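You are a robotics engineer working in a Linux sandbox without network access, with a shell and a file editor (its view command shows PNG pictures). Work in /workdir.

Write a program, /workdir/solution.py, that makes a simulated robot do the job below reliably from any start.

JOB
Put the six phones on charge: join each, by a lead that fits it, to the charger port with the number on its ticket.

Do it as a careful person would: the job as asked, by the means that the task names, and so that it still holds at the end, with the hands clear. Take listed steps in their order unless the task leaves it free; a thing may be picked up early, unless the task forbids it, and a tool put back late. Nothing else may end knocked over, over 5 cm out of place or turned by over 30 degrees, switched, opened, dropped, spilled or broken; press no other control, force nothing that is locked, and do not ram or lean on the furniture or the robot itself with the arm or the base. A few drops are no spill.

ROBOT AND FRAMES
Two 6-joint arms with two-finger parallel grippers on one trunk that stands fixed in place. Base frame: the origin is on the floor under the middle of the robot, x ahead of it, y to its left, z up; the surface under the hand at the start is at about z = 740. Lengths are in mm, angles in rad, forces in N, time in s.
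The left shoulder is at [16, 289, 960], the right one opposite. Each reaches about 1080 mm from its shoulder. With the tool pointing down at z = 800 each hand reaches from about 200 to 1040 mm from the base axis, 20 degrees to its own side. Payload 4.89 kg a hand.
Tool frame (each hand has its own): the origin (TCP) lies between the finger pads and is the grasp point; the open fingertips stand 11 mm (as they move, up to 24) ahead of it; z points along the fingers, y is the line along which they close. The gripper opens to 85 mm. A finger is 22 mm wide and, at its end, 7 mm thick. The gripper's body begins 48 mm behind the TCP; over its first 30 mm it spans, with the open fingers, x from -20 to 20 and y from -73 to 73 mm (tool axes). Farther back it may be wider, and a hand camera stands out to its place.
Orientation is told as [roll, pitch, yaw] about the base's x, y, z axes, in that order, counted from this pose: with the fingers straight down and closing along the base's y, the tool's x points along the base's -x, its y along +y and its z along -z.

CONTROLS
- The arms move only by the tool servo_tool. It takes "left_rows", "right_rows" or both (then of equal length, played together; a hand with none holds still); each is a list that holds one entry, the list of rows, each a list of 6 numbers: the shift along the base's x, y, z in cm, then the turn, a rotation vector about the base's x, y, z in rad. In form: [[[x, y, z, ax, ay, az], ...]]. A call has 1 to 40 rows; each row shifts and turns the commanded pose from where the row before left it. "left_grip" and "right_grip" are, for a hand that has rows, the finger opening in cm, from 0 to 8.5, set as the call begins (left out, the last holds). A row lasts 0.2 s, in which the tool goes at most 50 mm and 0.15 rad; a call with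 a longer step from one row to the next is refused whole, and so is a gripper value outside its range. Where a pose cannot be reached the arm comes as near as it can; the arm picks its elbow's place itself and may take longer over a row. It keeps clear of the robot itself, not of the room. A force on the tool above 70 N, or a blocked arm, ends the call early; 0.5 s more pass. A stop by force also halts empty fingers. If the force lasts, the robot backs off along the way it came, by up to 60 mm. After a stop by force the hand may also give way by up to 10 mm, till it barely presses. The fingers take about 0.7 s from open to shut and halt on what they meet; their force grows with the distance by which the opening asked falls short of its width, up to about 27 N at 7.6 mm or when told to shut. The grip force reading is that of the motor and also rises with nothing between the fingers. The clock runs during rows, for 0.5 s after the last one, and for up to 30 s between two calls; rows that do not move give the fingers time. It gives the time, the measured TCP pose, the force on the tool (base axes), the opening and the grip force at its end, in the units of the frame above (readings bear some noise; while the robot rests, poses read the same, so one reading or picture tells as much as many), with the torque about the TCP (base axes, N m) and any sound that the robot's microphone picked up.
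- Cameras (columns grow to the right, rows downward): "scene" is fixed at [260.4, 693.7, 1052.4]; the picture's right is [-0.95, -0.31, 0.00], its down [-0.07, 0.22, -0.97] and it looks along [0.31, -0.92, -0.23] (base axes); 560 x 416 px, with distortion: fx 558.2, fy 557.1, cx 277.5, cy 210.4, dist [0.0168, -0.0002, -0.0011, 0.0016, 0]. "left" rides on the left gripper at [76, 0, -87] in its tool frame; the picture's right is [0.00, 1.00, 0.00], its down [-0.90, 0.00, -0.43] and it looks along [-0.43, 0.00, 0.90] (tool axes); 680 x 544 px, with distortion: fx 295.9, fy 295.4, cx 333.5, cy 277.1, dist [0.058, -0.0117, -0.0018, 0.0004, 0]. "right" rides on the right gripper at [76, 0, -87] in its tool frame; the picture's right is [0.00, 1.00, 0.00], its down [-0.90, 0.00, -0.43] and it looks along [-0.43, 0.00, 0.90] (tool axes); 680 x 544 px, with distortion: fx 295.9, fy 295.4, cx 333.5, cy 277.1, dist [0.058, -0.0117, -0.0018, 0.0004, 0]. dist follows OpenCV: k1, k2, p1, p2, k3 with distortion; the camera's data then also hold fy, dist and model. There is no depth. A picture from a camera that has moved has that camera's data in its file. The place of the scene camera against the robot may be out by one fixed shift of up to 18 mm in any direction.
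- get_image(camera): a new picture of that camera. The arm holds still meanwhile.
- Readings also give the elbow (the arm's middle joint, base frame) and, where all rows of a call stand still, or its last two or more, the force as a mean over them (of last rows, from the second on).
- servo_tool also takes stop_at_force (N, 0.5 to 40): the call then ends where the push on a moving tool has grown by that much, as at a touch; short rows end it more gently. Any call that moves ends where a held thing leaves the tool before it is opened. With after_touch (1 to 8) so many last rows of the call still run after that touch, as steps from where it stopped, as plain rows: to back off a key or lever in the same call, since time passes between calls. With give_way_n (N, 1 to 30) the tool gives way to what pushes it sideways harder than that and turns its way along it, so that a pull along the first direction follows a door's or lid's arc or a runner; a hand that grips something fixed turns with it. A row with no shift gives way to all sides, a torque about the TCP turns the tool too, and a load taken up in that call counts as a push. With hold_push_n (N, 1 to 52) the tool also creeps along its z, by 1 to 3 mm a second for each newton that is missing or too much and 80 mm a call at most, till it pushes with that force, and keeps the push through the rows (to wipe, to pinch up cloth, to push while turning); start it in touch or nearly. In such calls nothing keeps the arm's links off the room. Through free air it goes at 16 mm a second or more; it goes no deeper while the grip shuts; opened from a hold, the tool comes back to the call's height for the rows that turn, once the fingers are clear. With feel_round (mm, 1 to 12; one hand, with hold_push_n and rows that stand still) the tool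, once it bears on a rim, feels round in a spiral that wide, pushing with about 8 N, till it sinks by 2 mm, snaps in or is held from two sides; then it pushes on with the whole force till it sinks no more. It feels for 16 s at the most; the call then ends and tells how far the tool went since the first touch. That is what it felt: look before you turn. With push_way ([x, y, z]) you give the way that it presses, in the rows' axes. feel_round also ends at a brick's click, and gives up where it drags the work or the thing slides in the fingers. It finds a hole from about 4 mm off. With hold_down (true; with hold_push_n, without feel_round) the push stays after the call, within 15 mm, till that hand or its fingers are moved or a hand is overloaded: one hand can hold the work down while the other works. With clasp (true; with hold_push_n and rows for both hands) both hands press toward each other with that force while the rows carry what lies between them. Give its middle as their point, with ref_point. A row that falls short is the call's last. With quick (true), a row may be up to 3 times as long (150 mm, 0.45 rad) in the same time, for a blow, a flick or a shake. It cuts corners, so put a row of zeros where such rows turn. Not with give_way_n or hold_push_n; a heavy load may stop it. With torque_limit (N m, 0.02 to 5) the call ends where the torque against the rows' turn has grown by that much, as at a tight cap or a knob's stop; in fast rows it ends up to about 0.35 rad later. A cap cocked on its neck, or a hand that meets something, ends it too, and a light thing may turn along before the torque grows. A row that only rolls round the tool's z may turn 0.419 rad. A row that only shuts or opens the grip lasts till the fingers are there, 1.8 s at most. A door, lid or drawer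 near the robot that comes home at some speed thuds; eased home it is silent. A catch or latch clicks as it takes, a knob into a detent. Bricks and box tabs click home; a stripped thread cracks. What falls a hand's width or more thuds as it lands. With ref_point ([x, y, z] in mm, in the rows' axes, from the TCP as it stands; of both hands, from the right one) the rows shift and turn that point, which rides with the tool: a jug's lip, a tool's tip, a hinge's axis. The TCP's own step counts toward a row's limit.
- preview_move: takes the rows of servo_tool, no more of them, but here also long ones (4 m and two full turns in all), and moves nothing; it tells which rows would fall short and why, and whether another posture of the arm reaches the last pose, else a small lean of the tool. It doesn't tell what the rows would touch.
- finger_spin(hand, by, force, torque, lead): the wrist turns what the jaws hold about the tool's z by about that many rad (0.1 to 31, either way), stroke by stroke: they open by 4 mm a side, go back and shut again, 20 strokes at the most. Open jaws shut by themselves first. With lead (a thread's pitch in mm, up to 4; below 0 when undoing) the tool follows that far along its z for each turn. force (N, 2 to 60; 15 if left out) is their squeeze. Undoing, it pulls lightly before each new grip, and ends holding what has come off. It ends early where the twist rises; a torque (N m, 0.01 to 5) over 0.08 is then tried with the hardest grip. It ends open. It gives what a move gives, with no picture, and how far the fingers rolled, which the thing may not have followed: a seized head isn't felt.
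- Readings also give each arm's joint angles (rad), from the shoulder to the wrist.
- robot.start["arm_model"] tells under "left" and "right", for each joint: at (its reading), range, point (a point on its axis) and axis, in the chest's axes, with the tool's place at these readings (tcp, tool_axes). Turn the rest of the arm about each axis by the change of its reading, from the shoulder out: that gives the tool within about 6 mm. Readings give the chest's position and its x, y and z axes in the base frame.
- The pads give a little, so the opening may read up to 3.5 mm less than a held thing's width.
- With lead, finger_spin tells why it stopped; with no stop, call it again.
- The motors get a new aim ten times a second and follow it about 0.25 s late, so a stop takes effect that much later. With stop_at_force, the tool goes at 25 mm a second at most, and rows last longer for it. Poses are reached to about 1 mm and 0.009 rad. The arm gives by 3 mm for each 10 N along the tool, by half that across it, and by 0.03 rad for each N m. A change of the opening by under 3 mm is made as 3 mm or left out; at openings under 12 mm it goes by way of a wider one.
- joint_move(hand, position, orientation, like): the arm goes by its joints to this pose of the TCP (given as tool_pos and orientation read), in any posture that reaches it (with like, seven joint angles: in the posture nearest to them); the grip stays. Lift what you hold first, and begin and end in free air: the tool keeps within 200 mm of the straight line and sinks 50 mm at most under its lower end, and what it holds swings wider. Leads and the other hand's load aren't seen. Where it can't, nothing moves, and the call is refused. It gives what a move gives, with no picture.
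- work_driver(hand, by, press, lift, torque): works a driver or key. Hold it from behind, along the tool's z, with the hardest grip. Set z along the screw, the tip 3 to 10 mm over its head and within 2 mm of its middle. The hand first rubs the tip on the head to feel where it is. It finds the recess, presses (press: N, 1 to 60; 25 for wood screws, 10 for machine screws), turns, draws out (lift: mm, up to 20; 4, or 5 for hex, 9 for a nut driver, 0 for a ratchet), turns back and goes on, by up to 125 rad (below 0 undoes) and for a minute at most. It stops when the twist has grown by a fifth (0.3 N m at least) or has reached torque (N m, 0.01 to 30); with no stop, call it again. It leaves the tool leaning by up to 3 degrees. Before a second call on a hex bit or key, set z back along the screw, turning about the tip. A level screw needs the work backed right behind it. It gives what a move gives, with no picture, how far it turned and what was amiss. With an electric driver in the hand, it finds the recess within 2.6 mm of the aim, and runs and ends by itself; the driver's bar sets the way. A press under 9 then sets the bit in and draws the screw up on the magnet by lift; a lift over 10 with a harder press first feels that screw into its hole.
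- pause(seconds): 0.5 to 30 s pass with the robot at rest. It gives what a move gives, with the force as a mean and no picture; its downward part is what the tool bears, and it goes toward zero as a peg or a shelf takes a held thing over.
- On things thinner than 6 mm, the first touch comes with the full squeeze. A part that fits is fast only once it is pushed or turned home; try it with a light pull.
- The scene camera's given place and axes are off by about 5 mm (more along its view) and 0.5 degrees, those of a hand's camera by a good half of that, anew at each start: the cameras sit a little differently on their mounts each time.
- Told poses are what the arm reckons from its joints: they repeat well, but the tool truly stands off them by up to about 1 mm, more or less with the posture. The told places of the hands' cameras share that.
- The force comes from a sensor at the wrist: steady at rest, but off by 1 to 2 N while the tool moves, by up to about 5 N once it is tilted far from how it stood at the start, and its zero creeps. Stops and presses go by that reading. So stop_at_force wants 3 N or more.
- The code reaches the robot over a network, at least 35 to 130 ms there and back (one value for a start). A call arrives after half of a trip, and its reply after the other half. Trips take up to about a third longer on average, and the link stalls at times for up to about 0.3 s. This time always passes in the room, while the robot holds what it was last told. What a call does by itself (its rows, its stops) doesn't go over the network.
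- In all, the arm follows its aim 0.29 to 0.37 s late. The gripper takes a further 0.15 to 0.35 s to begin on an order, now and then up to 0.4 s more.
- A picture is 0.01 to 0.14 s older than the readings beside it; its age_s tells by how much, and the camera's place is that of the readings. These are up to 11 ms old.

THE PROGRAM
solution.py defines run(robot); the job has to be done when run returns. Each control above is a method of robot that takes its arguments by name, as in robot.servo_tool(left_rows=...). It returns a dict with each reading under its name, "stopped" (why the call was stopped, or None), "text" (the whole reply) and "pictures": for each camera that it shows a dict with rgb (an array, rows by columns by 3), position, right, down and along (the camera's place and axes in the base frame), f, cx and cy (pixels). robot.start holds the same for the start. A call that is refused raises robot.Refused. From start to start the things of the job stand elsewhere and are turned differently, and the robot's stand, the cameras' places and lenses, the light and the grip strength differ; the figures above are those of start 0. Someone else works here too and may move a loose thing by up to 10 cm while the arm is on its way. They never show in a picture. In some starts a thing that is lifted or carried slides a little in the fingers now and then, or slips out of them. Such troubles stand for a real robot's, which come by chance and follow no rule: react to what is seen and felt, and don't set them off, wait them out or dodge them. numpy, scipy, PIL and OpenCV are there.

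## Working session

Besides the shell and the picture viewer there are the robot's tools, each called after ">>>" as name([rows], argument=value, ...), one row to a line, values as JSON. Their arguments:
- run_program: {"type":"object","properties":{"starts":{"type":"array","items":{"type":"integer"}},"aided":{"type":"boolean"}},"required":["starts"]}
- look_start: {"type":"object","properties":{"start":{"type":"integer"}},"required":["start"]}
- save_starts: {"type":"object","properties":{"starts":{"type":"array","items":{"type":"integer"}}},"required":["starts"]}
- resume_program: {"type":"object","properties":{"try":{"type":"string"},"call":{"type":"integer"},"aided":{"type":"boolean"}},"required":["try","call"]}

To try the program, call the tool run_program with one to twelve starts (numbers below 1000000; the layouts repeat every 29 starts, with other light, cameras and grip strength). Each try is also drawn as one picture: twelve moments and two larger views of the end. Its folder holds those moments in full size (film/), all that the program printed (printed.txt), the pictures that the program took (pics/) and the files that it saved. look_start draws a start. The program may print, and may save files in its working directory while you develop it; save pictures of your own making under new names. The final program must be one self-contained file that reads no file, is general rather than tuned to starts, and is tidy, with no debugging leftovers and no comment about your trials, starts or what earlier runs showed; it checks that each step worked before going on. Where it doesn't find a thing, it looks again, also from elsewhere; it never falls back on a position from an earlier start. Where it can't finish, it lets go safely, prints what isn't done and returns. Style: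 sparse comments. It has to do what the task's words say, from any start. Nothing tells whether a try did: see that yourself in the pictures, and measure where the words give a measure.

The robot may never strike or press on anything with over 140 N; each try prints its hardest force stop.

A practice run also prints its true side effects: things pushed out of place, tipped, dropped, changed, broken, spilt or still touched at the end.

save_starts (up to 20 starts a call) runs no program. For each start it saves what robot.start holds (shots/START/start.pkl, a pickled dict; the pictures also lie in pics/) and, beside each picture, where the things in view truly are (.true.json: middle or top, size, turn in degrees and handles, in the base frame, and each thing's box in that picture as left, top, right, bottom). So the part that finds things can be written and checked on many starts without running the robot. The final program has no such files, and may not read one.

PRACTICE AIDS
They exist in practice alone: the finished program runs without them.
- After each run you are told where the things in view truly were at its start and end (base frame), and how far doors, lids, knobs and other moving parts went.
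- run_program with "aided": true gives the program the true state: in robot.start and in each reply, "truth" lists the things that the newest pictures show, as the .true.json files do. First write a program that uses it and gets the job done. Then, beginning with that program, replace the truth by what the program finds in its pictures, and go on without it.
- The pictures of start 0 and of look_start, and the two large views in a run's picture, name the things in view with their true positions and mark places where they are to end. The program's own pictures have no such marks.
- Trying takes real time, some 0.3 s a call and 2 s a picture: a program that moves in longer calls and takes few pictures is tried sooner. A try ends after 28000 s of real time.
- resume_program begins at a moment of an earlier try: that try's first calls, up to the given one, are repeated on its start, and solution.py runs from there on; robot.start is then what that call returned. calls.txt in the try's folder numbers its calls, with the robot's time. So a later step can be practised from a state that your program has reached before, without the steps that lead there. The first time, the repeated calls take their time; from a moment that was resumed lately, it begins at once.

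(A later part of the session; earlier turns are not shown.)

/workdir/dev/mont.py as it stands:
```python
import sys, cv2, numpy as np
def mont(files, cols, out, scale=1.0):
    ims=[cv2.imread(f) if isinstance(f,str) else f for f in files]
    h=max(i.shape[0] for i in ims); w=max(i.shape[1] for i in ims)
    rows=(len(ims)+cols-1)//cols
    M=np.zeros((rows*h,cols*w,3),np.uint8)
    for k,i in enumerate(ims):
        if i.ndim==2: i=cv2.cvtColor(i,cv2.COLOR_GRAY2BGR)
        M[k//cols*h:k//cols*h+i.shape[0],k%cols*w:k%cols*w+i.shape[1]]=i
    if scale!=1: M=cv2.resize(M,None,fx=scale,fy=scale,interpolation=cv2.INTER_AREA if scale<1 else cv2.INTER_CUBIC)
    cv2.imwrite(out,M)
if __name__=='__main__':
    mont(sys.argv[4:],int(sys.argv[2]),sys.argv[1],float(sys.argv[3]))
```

View /workdir/out/m1.png

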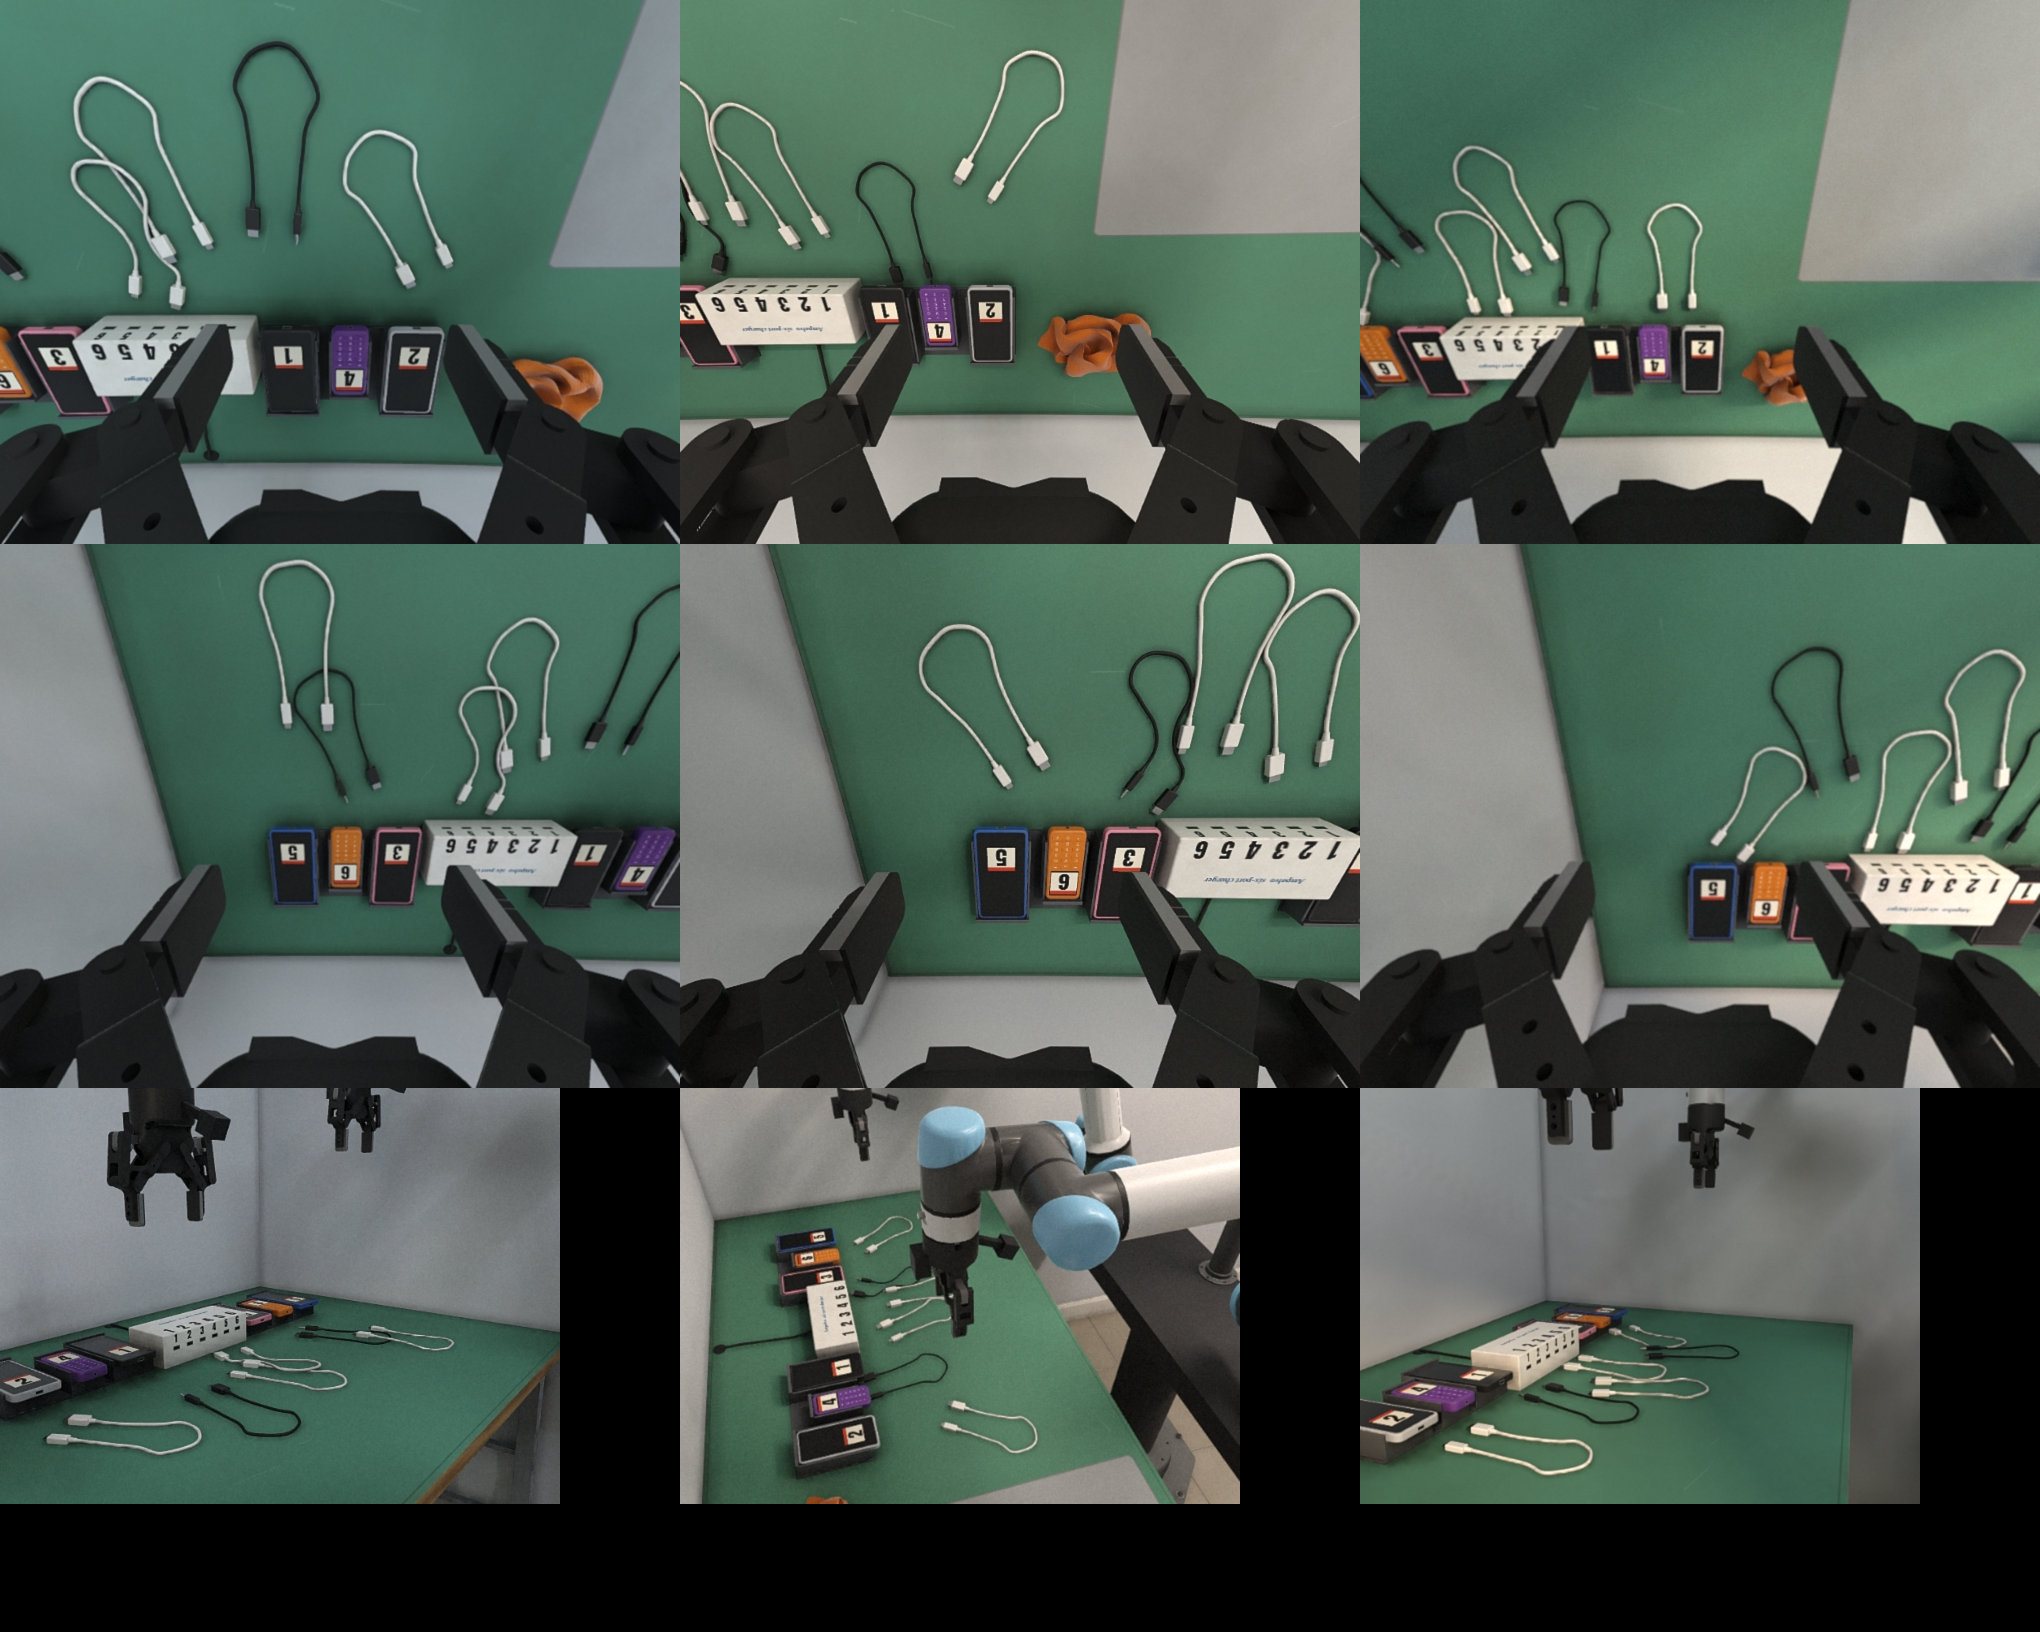

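View /workdir/out/m2.png

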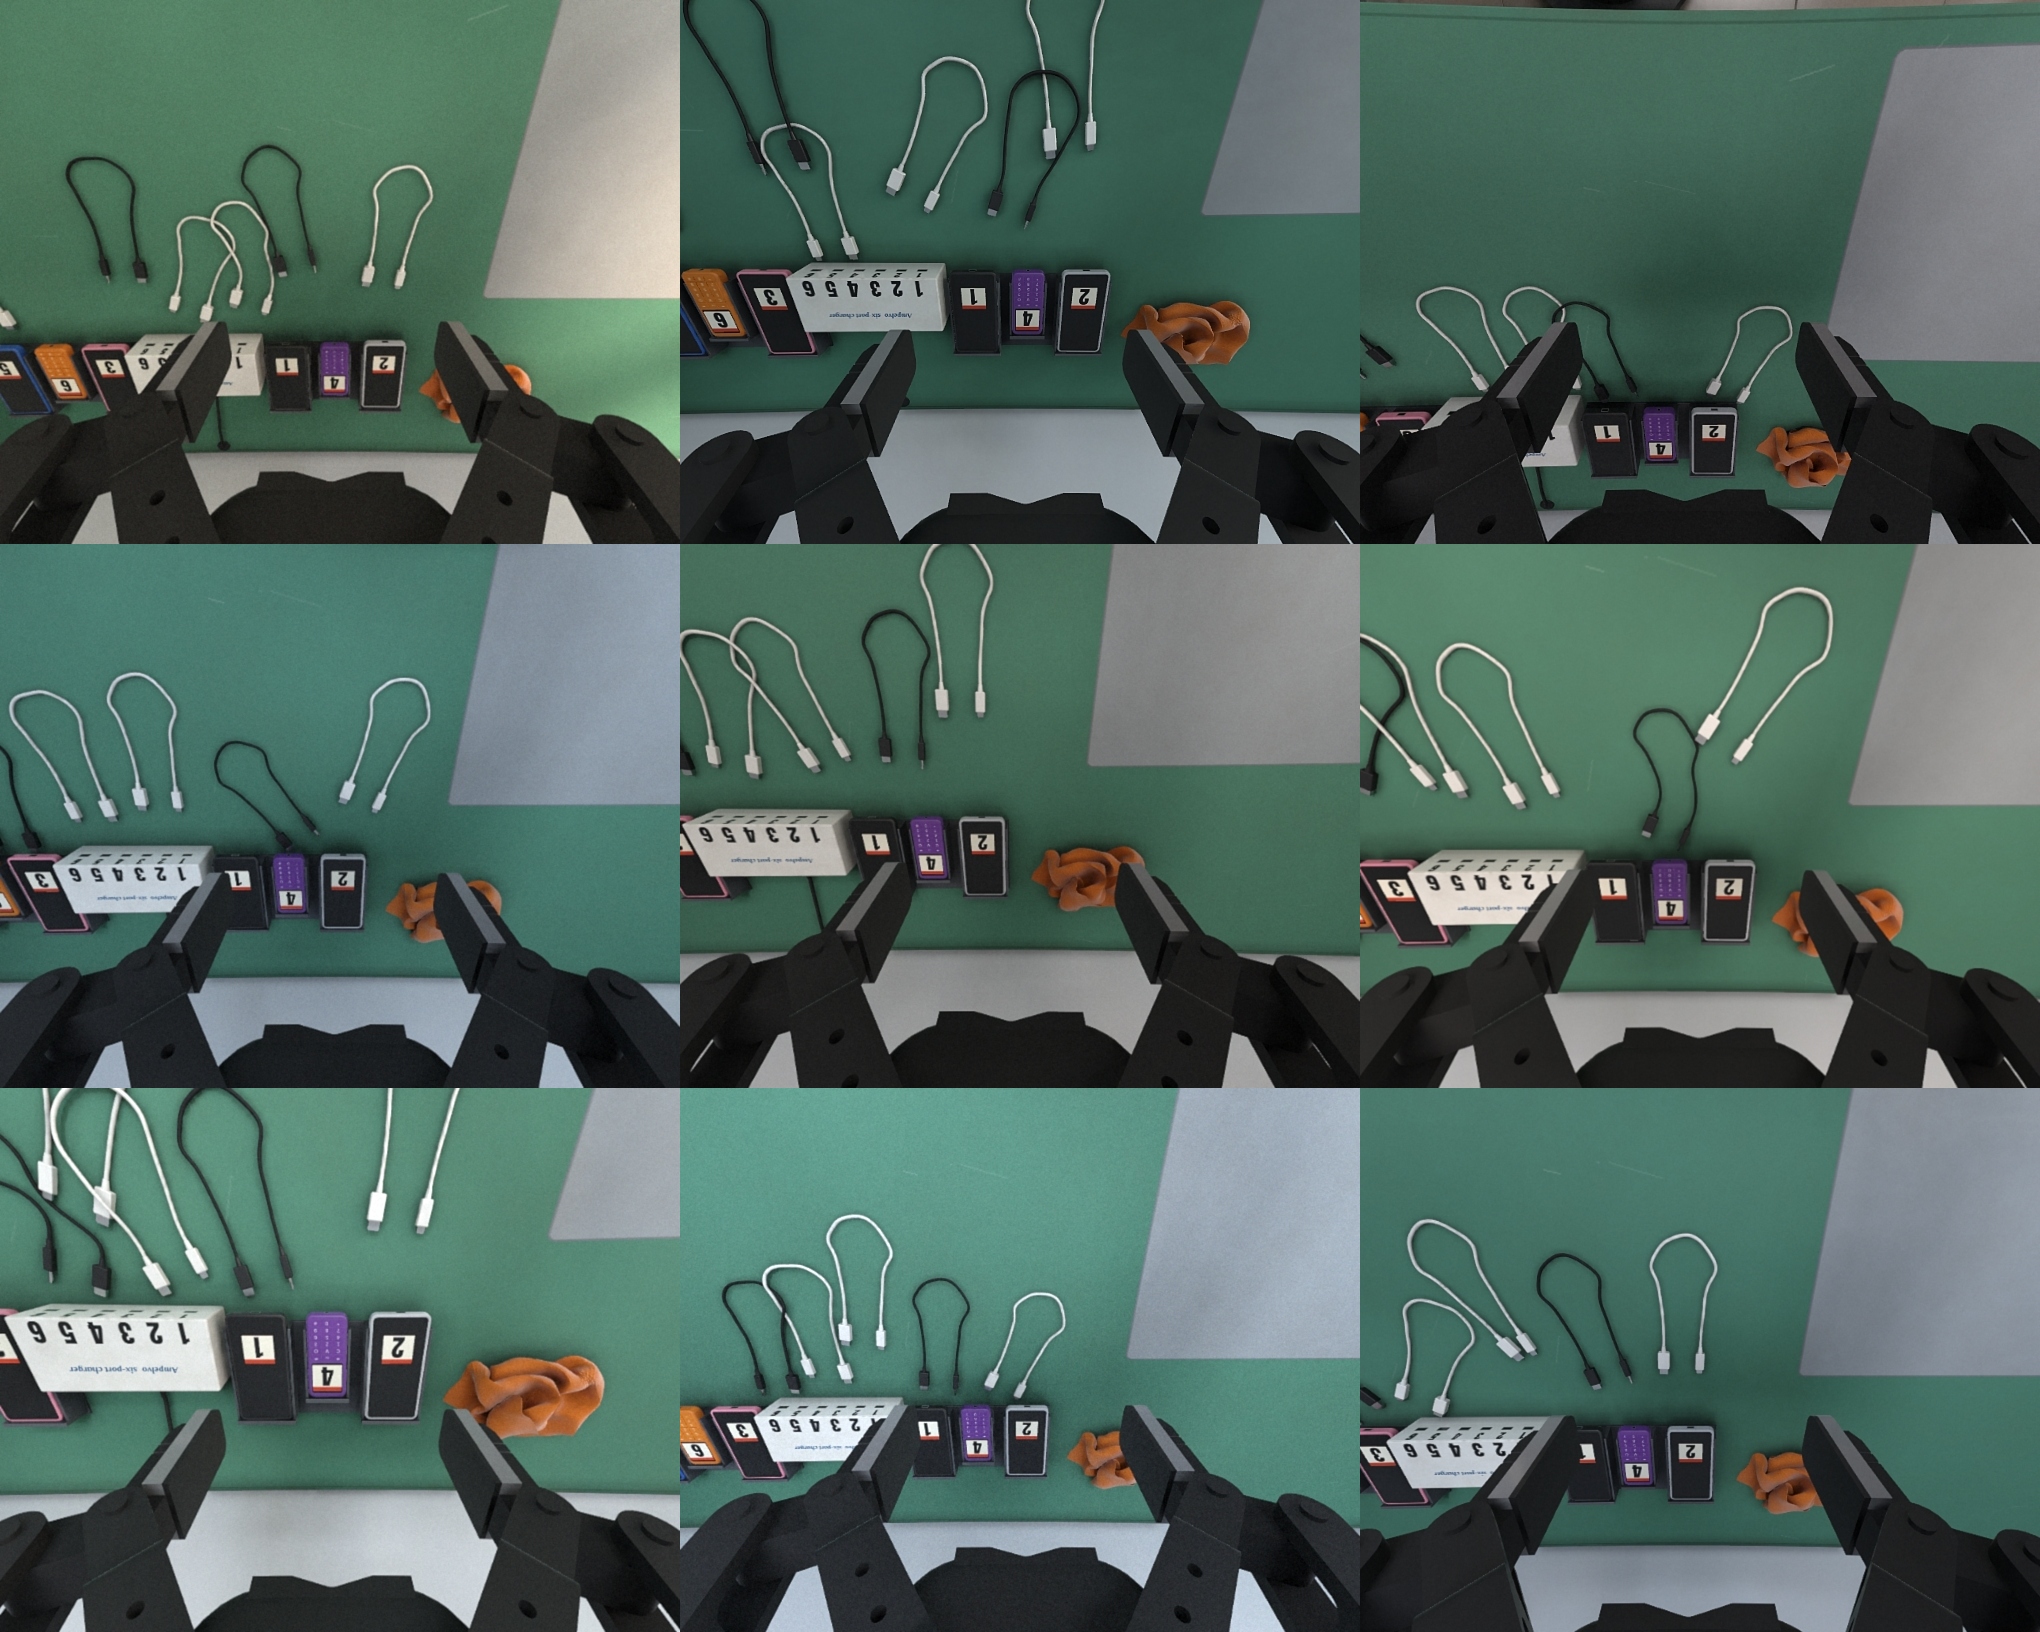

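```bash
cd /workdir; python3 - <<'E'
import json,pickle,numpy as np
names=set()
for s in range(32):
    T={}
    for c in ['left','right','scene']:
        for t in json.load(open(f'shots/{s}/pics/000_{c}.true.json'))['things']:
            names.add(t['name'])
            T[(t['name'],tuple(t['centre']))]=t
    d=pickle.load(open(f'shots/{s}/start.pkl','rb'))
    pl=[t for t in T.values() if 'plug' in t['name']]
    pl.sort(key=lambda t:-t['centre'][1])
    print(s,len(pl),' '.join(f"{t['name'][0]}({t['centre'][0]:.0f},{t['centre'][1]:.0f},{t['centre'][2]:.0f}|{t.get('yaw',0)+90:.0f}{'' if t.get('tilt')==90 else 't%s'%t.get('tilt')})" for t in pl))
print(names)
for s in range(0,32,3):
    d=pickle.load(open(f'shots/{s}/start.pkl','rb'))
    p=d['pictures']['left'];q=d['pictures']['right']
    print(s,d['left_tool_pos'],d['right_tool_pos'],d['chest position'],p['f'],p['cx'],p['cy'],p['dist'],q['f'],q['cx'],p['rgb'].shape,(p['position']-d['left_tool_pos']).round(1),p['along'])
E
```

```text
0 10 s(612,228,744|8) w(620,176,744|8) r(670,120,744|-2) w(666,68,744|-2) s(582,-14,744|29) w(605,-63,744|28) w(590,-120,745|-17t87) s(556,-162,744|-16) w(628,-191,744|-22) r(611,-240,744|-22)
1 10 s(686,274,744|30) w(713,229,744|30) r(650,95,744|-6) w(642,44,744|-6) s(660,-19,744|18) w(745,-67,744|-17) w(677,-68,744|18) s(729,-116,744|-17) w(702,-259,744|23) r(724,-306,744|23)
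2 10 s(638,208,744|-34) w(610,164,744|-34) r(765,94,744|8) w(771,42,744|8) s(689,-54,744|18) w(706,-104,744|18) w(671,-164,744|1) s(670,-216,744|1) w(750,-221,744|-29) r(727,-267,744|-29)
3 10 s(791,177,744|1) w(793,125,744|0) r(793,9,744|-11) w(780,-42,744|-11) s(702,-48,744|20) w(721,-97,744|20) w(802,-143,744|-1) s(800,-195,744|-1) w(686,-250,744|25) r(710,-296,744|25)
4 10 s(666,265,744|-8) w(660,214,744|-8) r(634,126,744|12) w(643,74,744|12) s(718,47,744|-20) w(701,-2,744|-20) w(732,-56,744|-21) s(712,-104,744|-21) w(654,-143,744|-4) r(652,-195,744|-4)
5 10 s(498,236,744|7) w(506,185,744|7) r(601,162,744|-18) w(582,113,744|-18) s(581,24,744|-31) w(555,-21,744|-31) w(650,-105,744|5) w(522,-137,745|4t87) s(653,-157,744|5) r(528,-191,744|4)
6 10 s(827,295,744|-21) w(809,246,744|-21) r(807,116,744|17) w(820,66,744|16) s(794,29,745|4t87) w(799,-23,744|3) w(785,-64,744|12) s(794,-115,744|12) w(740,-237,744|22) r(762,-284,744|22)
7 10 s(597,300,744|-20) w(581,250,744|-20) r(639,193,744|35) w(667,149,744|35) s(596,-5,744|-5) w(593,-57,744|-5) w(611,-108,744|5) s(614,-160,744|5) w(667,-240,744|-3) r(667,-292,744|-3)
8 10 s(615,248,744|-3) w(614,196,744|-3) r(685,158,744|-5) w(678,107,744|-5) s(678,43,744|18) w(695,-6,745|18t88) w(705,-88,744|-15) s(691,-138,744|-15) w(701,-182,744|-6) r(698,-234,744|-6)
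9 10 s(528,256,744|-32) w(501,212,744|-32) r(656,180,744|-23) w(633,133,744|-23) s(574,5,744|16) w(589,-45,744|16) w(574,-114,744|11) s(566,-151,745|21t87) w(573,-220,744|-30) r(539,-260,744|-31)
10 10 s(576,265,744|-7) w(571,214,744|-7) r(634,113,744|14) w(643,62,744|14) s(625,11,744|20) w(643,-38,745|20) w(571,-70,744|-23) w(646,-100,744|-21) s(550,-118,744|-22) r(630,-149,744|-21)
11 10 s(712,184,744|-24) w(692,136,744|-24) r(699,75,744|-7) w(690,24,744|-7) s(618,-33,744|-10) w(610,-84,744|-10) w(677,-101,744|3) s(668,-157,744|4) w(696,-188,745|-5t88) r(699,-240,744|-7)
12 10 s(730,208,744|-2) w(729,156,744|-2) r(744,101,744|16) w(756,50,744|16) s(702,-32,744|23) w(710,-57,744|35) w(804,-180,744|-30) s(778,-225,744|-30) w(789,-278,744|32) r(818,-321,744|32)
13 10 s(746,246,744|-25) w(726,199,744|-25) r(751,128,744|0) w(749,76,744|0) s(681,-9,744|17) w(697,-58,744|17) w(663,-110,745|-3t87) s(660,-162,744|-3) w(681,-255,744|24) r(705,-301,744|24)
14 10 s(661,229,744|2) w(665,177,744|2) r(553,149,744|1) w(552,97,744|1) s(585,37,744|19) w(603,-11,744|19) w(560,-106,744|13) w(654,-136,744|-8) s(571,-157,744|13) r(649,-188,744|-8)
15 10 s(634,280,744|21) w(654,232,744|21) r(580,145,744|31) w(605,99,744|31) s(612,29,744|16) w(628,-20,744|16) w(599,-112,744|19) s(615,-161,744|19) w(596,-252,744|-9) r(591,-304,744|-9)
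16 10 s(517,264,744|32) w(545,221,744|32) r(672,198,745|-8t91) w(663,146,744|-8) s(614,44,744|-27) w(591,-3,744|-27) w(643,-55,744|-22) s(622,-103,744|-22) w(571,-236,744|1) r(574,-288,744|1)
17 10 s(658,166,744|-21) w(640,117,744|-21) r(647,69,744|14) w(657,18,744|14) s(680,-32,744|19) w(699,-82,745|19t87) w(721,-135,744|1) s(722,-187,744|1) w(702,-250,744|-11) r(695,-302,744|-11)
18 10 s(698,164,744|-5) w(694,112,744|-5) r(776,53,744|26) w(796,5,744|26) s(735,-121,744|1) w(737,-173,744|1) w(741,-221,744|1) s(740,-273,744|1) w(731,-311,744|21) r(752,-359,744|21)
19 10 s(653,226,744|-18) w(637,177,744|-18) r(735,131,744|0) w(732,79,744|0) s(725,38,744|17) w(742,-12,744|17) w(737,-65,745|-2t89) s(736,-118,744|-2) w(691,-261,744|5) r(698,-312,744|5)
20 10 s(692,242,744|-1) w(692,190,744|-1) r(808,128,744|12) w(817,76,744|13) s(728,8,744|-21) w(724,-28,744|-12) w(713,-69,744|12) s(723,-120,744|12) w(818,-245,744|-5) r(817,-297,744|-5)
21 10 s(703,243,744|3) w(707,191,744|3) r(711,130,744|-3) w(706,78,744|-3) s(732,-11,744|-9) w(726,-62,744|-9) w(689,-119,744|21) s(707,-168,744|21) w(711,-256,744|12) r(736,-302,744|15)
22 10 s(770,225,744|21) w(782,171,747|21t86) r(848,131,744|-20) w(831,83,744|-21) s(838,-35,744|-29) w(814,-82,744|-29) w(847,-179,744|-29) s(820,-224,744|-29) w(816,-302,744|-31) r(791,-348,744|-31)
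23 10 s(762,249,744|-11) w(753,198,744|-11) r(641,114,744|33) w(666,63,745|33t87) s(738,13,744|-19) w(722,-36,744|-20) w(695,-107,744|-22) s(674,-155,744|-22) w(754,-160,744|12) r(767,-211,744|12)
24 10 s(619,203,744|-23) w(599,155,744|-23) r(664,124,744|12) w(672,73,744|12) s(611,-46,744|-6) w(607,-97,744|-6) w(700,-174,744|-13) s(687,-225,744|-13) w(693,-313,744|-26) r(672,-361,744|-26)
25 10 s(829,233,744|23) w(850,185,744|23) r(809,97,744|5) w(809,47,745|3t86) s(849,-9,744|-27) w(827,-57,744|-26) w(798,-126,744|10) s(807,-178,744|10) w(834,-232,744|3) r(838,-284,744|3)
26 10 s(626,265,744|3) w(629,214,744|3) r(727,163,744|-40) w(691,124,744|-40) s(755,43,744|-32) w(728,-1,744|-32) w(696,-112,744|22) s(710,-161,745|23t86) w(769,-223,744|-20) r(773,-275,744|-22)
27 10 s(617,257,744|-18) w(602,208,744|-18) r(579,160,744|-14) w(564,111,744|-14) s(580,13,744|-30) w(555,-33,744|-30) w(654,-129,744|-27) s(629,-175,744|-27) w(579,-249,744|-8) r(573,-301,744|-8)
28 10 s(646,235,744|27) w(671,189,744|27) r(646,99,744|26) w(679,55,744|29) s(673,14,745|-13t87) w(662,-37,745|-10t88) w(737,-52,744|19) s(752,-102,744|19) w(685,-189,744|-2) r(685,-241,744|-2)
29 10 s(612,228,744|8) w(620,177,744|8) r(670,121,744|-2) w(666,69,744|-2) s(582,-14,744|30) w(605,-63,744|28) w(590,-120,745|-17t87) s(556,-161,744|-16) w(628,-191,744|-22) r(611,-240,744|-22)
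30 10 s(686,274,744|30) w(713,229,744|30) r(650,95,744|-6) w(642,44,744|-6) s(660,-19,744|18) w(745,-67,744|-17) w(677,-68,744|18) s(729,-117,744|-17) w(702,-260,744|23) r(724,-307,744|23)
31 10 s(638,208,744|-34) w(610,164,744|-34) r(765,94,744|8) w(770,42,744|8) s(689,-54,744|18) w(706,-103,744|18) w(671,-164,744|1) s(670,-216,744|1) w(750,-221,744|-29) r(727,-267,744|-29)
{'white charging lead', 'round pin plug', 'small flat plug', 'wide plug', 'black charging lead'}
0 [549.3, 113.3, 1049.3] [520.8, -306.4, 1106.7] [0.1, -0.0, 960.0] 295.9 333.5 277.1 [ 0.058  -0.0117 -0.0018  0.0004  0.    ] 295.9 333.5 (544, 680, 3) [-76.2  -1.1  86.6] [ 4.319e-01 -3.000e-04 -9.019e-01]
3 [611.8, 177.9, 1102.7] [654.1, -465.8, 1058.0] [-0.2, 0.0, 960.1] 295.9 333.5 277.1 [ 0.058  -0.0117 -0.0018  0.0004  0.    ] 295.9 333.5 (544, 680, 3) [-77.9   0.3  86.8] [ 4.289e-01  3.000e-04 -9.034e-01]
6 [519.7, 211.4, 1013.6] [658.9, -310.7, 1047.4] [0.1, 0.1, 960.0] 295.9 333.5 277.1 [ 0.058  -0.0117 -0.0018  0.0004  0.    ] 295.9 333.5 (544, 680, 3) [-77.3  -1.5  86.6] [ 4.309e-01  6.000e-04 -9.024e-01]
9 [525.6, 195.5, 1035.2] [616.5, -384.9, 1020.7] [-0.1, -0.1, 959.8] 295.9 333.5 277.1 [ 0.058  -0.0117 -0.0018  0.0004  0.    ] 295.9 333.5 (544, 680, 3) [-76.7  -1.3  86.7] [ 0.4277  0.0018 -0.9039]
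12 [623.0, 198.4, 1054.1] [667.1, -390.7, 1088.3] [0.1, 0.0, 960.0] 295.9 333.5 277.1 [ 0.058  -0.0117 -0.0018  0.0004  0.    ] 295.9 333.5 (544, 680, 3) [-76.3   1.4  86.7] [ 0.431  -0.0017 -0.9023]
15 [643.4, 231.8, 1019.4] [640.6, -313.4, 1053.7] [0.0, 0.2, 959.9] 295.9 333.5 277.1 [ 0.058  -0.0117 -0.0018  0.0004  0.    ] 295.9 333.5 (544, 680, 3) [-76.8  -1.7  86.7] [ 4.316e-01 -4.000e-04 -9.021e-01]
18 [545.6, 129.0, 1104.0] [607.7, -355.2, 1093.5] [-0.1, 0.1, 959.8] 295.9 333.5 277.1 [ 0.058  -0.0117 -0.0018  0.0004  0.    ] 295.9 333.5 (544, 680, 3) [-76.2   1.   86.7] [ 0.431  -0.0012 -0.9024]
21 [607.2, 215.3, 1011.9] [641.6, -267.3, 1021.1] [0.0, -0.1, 960.1] 295.9 333.5 277.1 [ 0.058  -0.0117 -0.0018  0.0004  0.    ] 295.9 333.5 (544, 680, 3) [-77.5   0.6  86.9] [ 4.296e-01  3.000e-04 -9.030e-01]
24 [547.4, 121.8, 1071.8] [542.7, -280.6, 1012.7] [0.0, -0.2, 959.9] 295.9 333.5 277.1 [ 0.058  -0.0117 -0.0018  0.0004  0.    ] 295.9 333.5 (544, 680, 3) [-75.2   0.4  86.8] [ 4.303e-01  8.000e-04 -9.027e-01]
27 [678.4, 206.8, 1024.7] [527.0, -335.0, 1091.9] [0.1, 0.2, 960.0] 295.9 333.5 277.1 [ 0.058  -0.0117 -0.0018  0.0004  0.    ] 295.9 333.5 (544, 680, 3) [-76.5  -1.5  86.8] [ 4.309e-01 -3.000e-04 -9.024e-01]
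30 [638.2, 229.3, 1104.1] [557.1, -238.1, 1061.8] [0.0, 0.1, 959.9] 295.9 333.5 277.1 [ 0.058  -0.0117 -0.0018  0.0004  0.    ] 295.9 333.5 (544, 680, 3) [-76.   -1.2  86.8] [ 0.4294 -0.0017 -0.9031]
```

```bash
cd /workdir; cat > dev/base.py <<'E'
import time
import numpy as np
from scipy.spatial.transform import Rotation as Rot
R0=np.diag([-1.,1,-1])
def ori(roll=0,pitch=0,yaw=0): return Rot.from_euler('xyz',[roll,pitch,yaw]).as_matrix()@R0
class Arm:
    def __init__(s,robot,side):
        s.robot=robot; s.side=side; s.take(robot.start)
    def take(s,r):
        s.r=r; s.p=np.array(r[s.side+'_tool_pos']); s.R=ori(*r[s.side+'_orientation']); return r
    def rows(s,p,R,step=40,turn=0.12):
        d=np.array(p)-s.p; w=Rot.from_matrix(R@s.R.T).as_rotvec()
        n=int(max(1,np.ceil(np.linalg.norm(d)/step),np.ceil(np.linalg.norm(w)/turn)))
        return [list(d/n/10)+list(w/n)]*n
    def servo(s,rows,grip=None,**k):
        k[s.side+'_rows']=[[[float(v) for v in r] for r in rows]]
        if grip is not None: k[s.side+'_grip']=grip/10
        return s.take(s.robot.servo_tool(**k))
    def go(s,p,R=None,grip=None,step=40,**k):
        return s.servo(s.rows(p,s.R if R is None else R,step),grip,**k)
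    def look(s):
        return s.robot.get_image(camera=s.side)
E
cat > solution.py <<'E'
import sys,os,time
sys.path.insert(0,'/workdir/dev')
from base import *
def run(robot):
    print(os.getcwd(), [k for k in dir(robot) if not k.startswith('_')])
    L=Arm(robot,'left'); Rr=Arm(robot,'right')
    Rr.go([450,-550,1100])
    t=time.time()
    r=L.go([640,-50,900],ori())
    print(r['text'], r['pictures'].keys(), time.time()-t)
    r=L.look(); print(r['text'], list(r.keys()), time.time()-t)
    for p,R,g in [([660,-50,830],ori(),85),([660,-50,800],ori(0,-0.5,0),85),([660,135,800],ori(0,-0.5,0),85),([660,135,790],ori(0,0,0),85),([640,200,790],ori(0,0,0),85),([620,176,790],ori(0,0,0),16),([620,176,790],ori(0,0,0),0),
        ([660,-280,800],ori(0,-0.5,0),85),([600,176,810],ori(0,0,0),85),([680,176,800],ori(0,0,1.57),85),([560,176,800],ori(0,0.4,0),85)]:
        r=L.go(p,R,g); print(p,r['text']); L.look(); print(time.time()-t)
E
```

```text
(no output)
```

>>> run_program(starts=[0], aided=true)

```text
start 0: the program ran to its end; ended at 30 s after 25 calls; force stops 0; side effects: none; picture: runs/004_start0/film.png
truly, at the start (base frame, mm): white charging lead middle [518.0, 188.0, 742.0]; wide plug middle [620.0, 176.0, 744.0], turned -82.0 degrees; small flat plug middle [612.0, 228.0, 744.0], turned -82.0 degrees; black charging lead middle [567.0, 97.0, 742.0]; wide plug middle [666.0, 68.0, 744.0], turned -92.0 degrees; round pin plug middle [670.0, 120.0, 744.0], turned -92.0 degrees; white charging lead middle [506.0, -86.0, 742.0]; wide plug middle [605.0, -63.0, 744.0], turned -62.0 degrees; small flat plug middle [582.0, -14.0, 744.0], turned -61.0 degrees; white charging lead middle [481.0, -106.0, 744.0]; wide plug middle [590.0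, -120.0, 745.0], turned -107.0 degrees; small flat plug middle [556.0, -162.0, 744.0], turned -106.0 degrees; black charging lead middle [530.0, -173.0, 744.0]; wide plug middle [628.0, -191.0, 744.0], turned -112.0 degrees; round pin plug middle [611.0, -240.0, 744.0], turned -112.0 degrees; white charging lead middle [541.0, -376.0, 742.0]
truly, at the end (base frame, mm): white charging lead middle [518.0, 188.0, 742.0]; wide plug middle [620.0, 176.0, 744.0], turned -82.0 degrees; small flat plug middle [612.0, 228.0, 744.0], turned -82.0 degrees; black charging lead middle [567.0, 97.0, 742.0]; wide plug middle [666.0, 68.0, 744.0], turned -92.0 degrees; round pin plug middle [670.0, 120.0, 744.0], turned -92.0 degrees; white charging lead middle [506.0, -86.0, 742.0]; wide plug middle [605.0, -63.0, 744.0], turned -62.0 degrees; small flat plug middle [582.0, -14.0, 744.0], turned -61.0 degrees; white charging lead middle [481.0, -106.0, 744.0]; wide plug middle [590.0, -120.0, 745.0], turned -107.0 degrees; small flat plug middle [556.0, -162.0, 744.0], turned -106.0 degrees; black charging lead middle [530.0, -173.0, 744.0]; wide plug middle [628.0, -191.0, 744.0], turned -112.0 degrees; round pin plug middle [611.0, -240.0, 744.0], turned -112.0 degrees; white charging lead middle [541.0, -376.0, 742.0]
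880455017
[600, 176, 810] time: 22.6
left_tool_pos: [599.5, 176.1, 809.6]
left_orientation: [-0.009, -0.003, -0.004]
left_force: [-0.1, 0.1, 0.3]
left_wrist_torque: [0.0, -0.03, 0.01]
left_gripper_width: 84.9
left_grasp_force: 0.0
left_joint angles: [0.194, 0.497, 0.0, 1.876, 2.379, 1.564, 0.19]
left_elbow: [258.0, 373.9, 1333.1]
right_tool_pos: [455.5, -519.5, 1099.8]
right_orientation: [0.009, -0.005, 0.005]
right_force: [0.6, 0.1, -0.5]
right_wrist_torque: [-0.01, 0.07, 0.0]
right_gripper_width: 85.2
right_grasp_force: 0.0
right_joint angles: [-0.588, -0.253, 0.0, 1.899, 1.646, 1.56, -0.593]
right_elbow: [-24.9, -355.0, 1370.9]
left joints allow a turn about the tool's z of: [3.142, -2.793]
chest position: [0.1, 0.1, 960.0]
chest axes: [[1.0, 0.0001, 0.0], [-0.0001, 1.0, -0.0001], [0.0, 0.0001, 1.0]]
stops so far: 1
37.64703607559204
[680, 176, 800] time: 26.2
left_tool_pos: [681.2, 176.7, 799.1]
left_orientation: [0.003, 0.002, 1.569]
left_force: [-0.4, -0.1, -0.3]
left_wrist_torque: [0.01, -0.05, 0.0]
left_gripper_width: 84.9
left_grasp_force: 0.2
left_joint angles: [0.171, 0.651, 0.0, 1.632, 2.281, 1.569, 1.74]
left_elbow: [313.1, 369.1, 1298.0]
right_tool_pos: [455.3, -519.8, 1099.7]
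right_orientation: [0.009, -0.005, 0.005]
right_force: [0.3, -0.2, -0.4]
right_wrist_torque: [0.02, 0.03, 0.0]
right_gripper_width: 85.2
right_grasp_force: 0.1
right_joint angles: [-0.588, -0.253, 0.0, 1.899, 1.646, 1.56, -0.593]
right_elbow: [-24.9, -355.0, 1370.9]
left joints allow a turn about the tool's z of: [4.712, -1.222]
chest position: [0.1, -0.0, 960.0]
chest axes: [[1.0, 0.0, 0.0], [0.0, 1.0, 0.0], [0.0, 0.0, 1.0]]
stops so far: 1
43.54187750816345
[560, 176, 800] time: 29.8
left_tool_pos: [559.6, 176.1, 801.2]
left_orientation: [0.0, 0.396, 0.001]
left_force: [-0.2, -0.3, -0.4]
left_wrist_torque: [0.05, -0.01, -0.04]
left_gripper_width: 84.9
left_grasp_force: 0.1
left_joint angles: [0.18, 0.585, 0.0, 1.684, 1.878, 1.501, 0.168]
left_elbow: [288.9, 371.0, 1314.0]
right_tool_pos: [455.4, -519.7, 1099.7]
right_orientation: [0.009, -0.005, 0.005]
right_force: [0.5, -0.3, -0.4]
right_wrist_torque: [0.04, 0.07, 0.01]
right_gripper_width: 85.2
right_grasp_force: 0.0
right_joint angles: [-0.588, -0.253, 0.0, 1.899, 1.646, 1.56, -0.593]
right_elbow: [-24.9, -355.0, 1370.9]
left joints allow a turn about the tool's z of: [3.142, -2.793]
chest position: [0.1, -0.0, 960.0]
chest axes: [[1.0, 0.0, 0.0], [0.0, 1.0, 0.0], [0.0, 0.0, 1.0]]
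stops so far: 1
48.67350387573242
```

```bash
cd /workdir/runs/004_start0; ls . pics film; cat calls.txt | cut -c1-200 | head -30; head -70 printed.txt; grep -n -i "stopped\|stop " printed.txt; grep -A1 "time:" printed.txt | grep -v "^--" | paste - - | cut -c1-120; grep -E "^[0-9]+\.[0-9]+$" printed.txt | xargs
```

```text
.:
calls.txt
film
film.png
pics
printed.txt
solution.py

film:
00_0s.png
01_0s.png
02_5s.png
03_5s.png
04_12s.png
05_12s.png
06_19s.png
07_19s.png
08_26s.png
09_26s.png
10_30s.png
11_30s.png

pics:
000_left.json
000_left.png
000_right.json
000_right.png
000_scene.json
000_scene.png
004_left.json
004_left.png
006_left.json
006_left.png
008_left.json
008_left.png
010_left.json
010_left.png
013_left.json
013_left.png
015_left.json
015_left.png
017_left.json
017_left.png
019_left.json
019_left.png
022_left.json
022_left.png
024_left.json
024_left.png
027_left.json
027_left.png
029_left.json
029_left.png
1 3.1 s servo_tool
2 5.0 s servo_tool
3 5.1 s get_image
4 6.2 s servo_tool
5 6.3 s get_image
6 8.0 s servo_tool
7 8.1 s get_image
8 9.8 s servo_tool
9 9.9 s get_image
10 11.6 s servo_tool
11 11.7 s get_image
12 12.8 s servo_tool
13 12.9 s get_image
14 14.5 s servo_tool
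15 14.6 s get_image
16 16.2 s servo_tool
17 16.2 s get_image
18 19.4 s servo_tool
19 19.4 s get_image
20 22.6 s servo_tool
21 22.6 s get_image
22 26.2 s servo_tool
23 26.2 s get_image
24 29.8 s servo_tool
25 29.8 s get_image
/workdir/runs/004_start0 ['Refused', 'start']
time: 5.0
left_tool_pos: [639.7, -50.4, 900.1]
left_orientation: [0.003, 0.001, 0.0]
left_force: [-0.2, -0.4, 0.5]
left_wrist_torque: [0.04, -0.03, 0.01]
left_gripper_width: 85.2
left_grasp_force: 0.1
left_joint angles: [0.501, 0.691, 0.0, 1.258, 1.948, 1.573, 0.503]
left_elbow: [294.0, 284.1, 1286.8]
right_tool_pos: [455.2, -520.1, 1099.8]
right_orientation: [0.009, -0.005, 0.005]
right_force: [0.6, -0.4, 0.0]
right_wrist_torque: [0.06, 0.07, 0.0]
right_gripper_width: 85.2
right_grasp_force: 0.1
right_joint angles: [-0.588, -0.253, 0.0, 1.899, 1.646, 1.56, -0.593]
right_elbow: [-24.9, -355.0, 1370.9]
left joints allow a turn about the tool's z of: [3.491, -2.443]
chest position: [0.1, -0.1, 960.0]
chest axes: [[1.0, -0.0001, 0.0], [0.0001, 1.0, 0.0], [0.0, 0.0, 1.0]]
stops so far: 1 dict_keys([]) 1.8235554695129395
taken ['stopped', 'text', 'taken', 'truth', 'pictures'] 4.128506183624268
[660, -50, 830] time: 6.2
left_tool_pos: [659.8, -50.5, 829.9]
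left_orientation: [0.0, 0.0, 0.0]
left_force: [-0.2, -0.3, 0.5]
left_wrist_torque: [0.05, -0.04, 0.01]
left_gripper_width: 85.2
left_grasp_force: 0.0
left_joint angles: [0.489, 0.799, 0.0, 1.262, 2.059, 1.571, 0.489]
left_elbow: [326.0, 270.8, 1256.9]
right_tool_pos: [455.2, -519.8, 1099.8]
right_orientation: [0.009, -0.005, 0.005]
right_force: [0.9, -0.2, -0.5]
right_wrist_torque: [0.02, 0.12, -0.01]
right_gripper_width: 85.2
right_grasp_force: 0.1
right_joint angles: [-0.588, -0.253, 0.0, 1.899, 1.644, 1.56, -0.593]
right_elbow: [-24.9, -355.0, 1370.9]
left joints allow a turn about the tool's z of: [3.491, -2.443]
chest position: [0.1, -0.0, 960.0]
chest axes: [[1.0, 0.0, 0.0], [0.0, 1.0, 0.0], [0.0, 0.0, 1.0]]
stops so far: 1
6.861486434936523
[660, -50, 800] time: 8.0
left_tool_pos: [659.9, -49.4, 800.2]
left_orientation: [-0.003, -0.499, -0.002]
left_force: [0.1, 0.8, 1.2]
left_wrist_torque: [-0.11, 0.09, -0.02]
left_gripper_width: 85.2
left_grasp_force: 0.0
left_joint angles: [0.569, 0.792, 0.0, 1.602, 2.827, 1.827, 0.51]
left_elbow: [311.1, 251.0, 1258.0]
right_tool_pos: [455.2, -519.8, 1099.8]
right_orientation: [0.009, -0.005, 0.005]
right_force: [1.0, -0.4, -0.3]
right_wrist_torque: [0.05, 0.15, -0.01]
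right_gripper_width: 85.2
right_grasp_force: 0.0
right_joint angles: [-0.588, -0.253, 0.0, 1.899, 1.644, 1.56, -0.593]
right_elbow: [-24.9, -355.0, 1370.9]
left joints allow a turn about the tool's z of: [3.491, -2.443]
chest position: [0.1, -0.0, 960.0]
chest axes: [[1.0, 0.0, 0.0], [0.0, 1.0, 0.0], [0.0, 0.0, 1.0]]
stops so far: 1
10.17436408996582
[660, 135, 800] time: 9.8
left_tool_pos: [659.7, 135.1, 799.7]
left_orientation: [-0.005, -0.499, -0.002]
23:taken ['stopped', 'text', 'taken', 'truth', 'pictures'] 4.128506183624268
time: 5.0	left_tool_pos: [639.7, -50.4, 900.1]
[660, -50, 830] time: 6.2	left_tool_pos: [659.8, -50.5, 829.9]
[660, -50, 800] time: 8.0	left_tool_pos: [659.9, -49.4, 800.2]
[660, 135, 800] time: 9.8	left_tool_pos: [659.7, 135.1, 799.7]
[660, 135, 790] time: 11.6	left_tool_pos: [659.6, 135.2, 791.0]
[640, 200, 790] time: 12.8	left_tool_pos: [640.7, 200.0, 789.8]
[620, 176, 790] time: 14.5	left_tool_pos: [619.7, 175.6, 789.7]
[620, 176, 790] time: 16.2	left_tool_pos: [620.5, 176.2, 789.7]
[660, -280, 800] time: 19.4	left_tool_pos: [660.0, -279.7, 801.7]
[600, 176, 810] time: 22.6	left_tool_pos: [599.5, 176.1, 809.6]
[680, 176, 800] time: 26.2	left_tool_pos: [681.2, 176.7, 799.1]
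[560, 176, 800] time: 29.8	left_tool_pos: [559.6, 176.1, 801.2]
6.861486434936523 10.17436408996582 13.449659585952759 17.230076789855957 20.115716218948364 23.244576454162598 26.722371339797974 32.60076880455017 37.64703607559204 43.54187750816345 48.67350387573242
```

```bash
cd /workdir; python3 dev/mont.py out/m1.png 3 1 runs/004_start0/pics/{004,006,008,010,013,015}_left.png;  python3 dev/mont.py out/m2.png 3 1 runs/004_start0/pics/{017,019,022,024,027,029}_left.png
```

```text
(no output)
```

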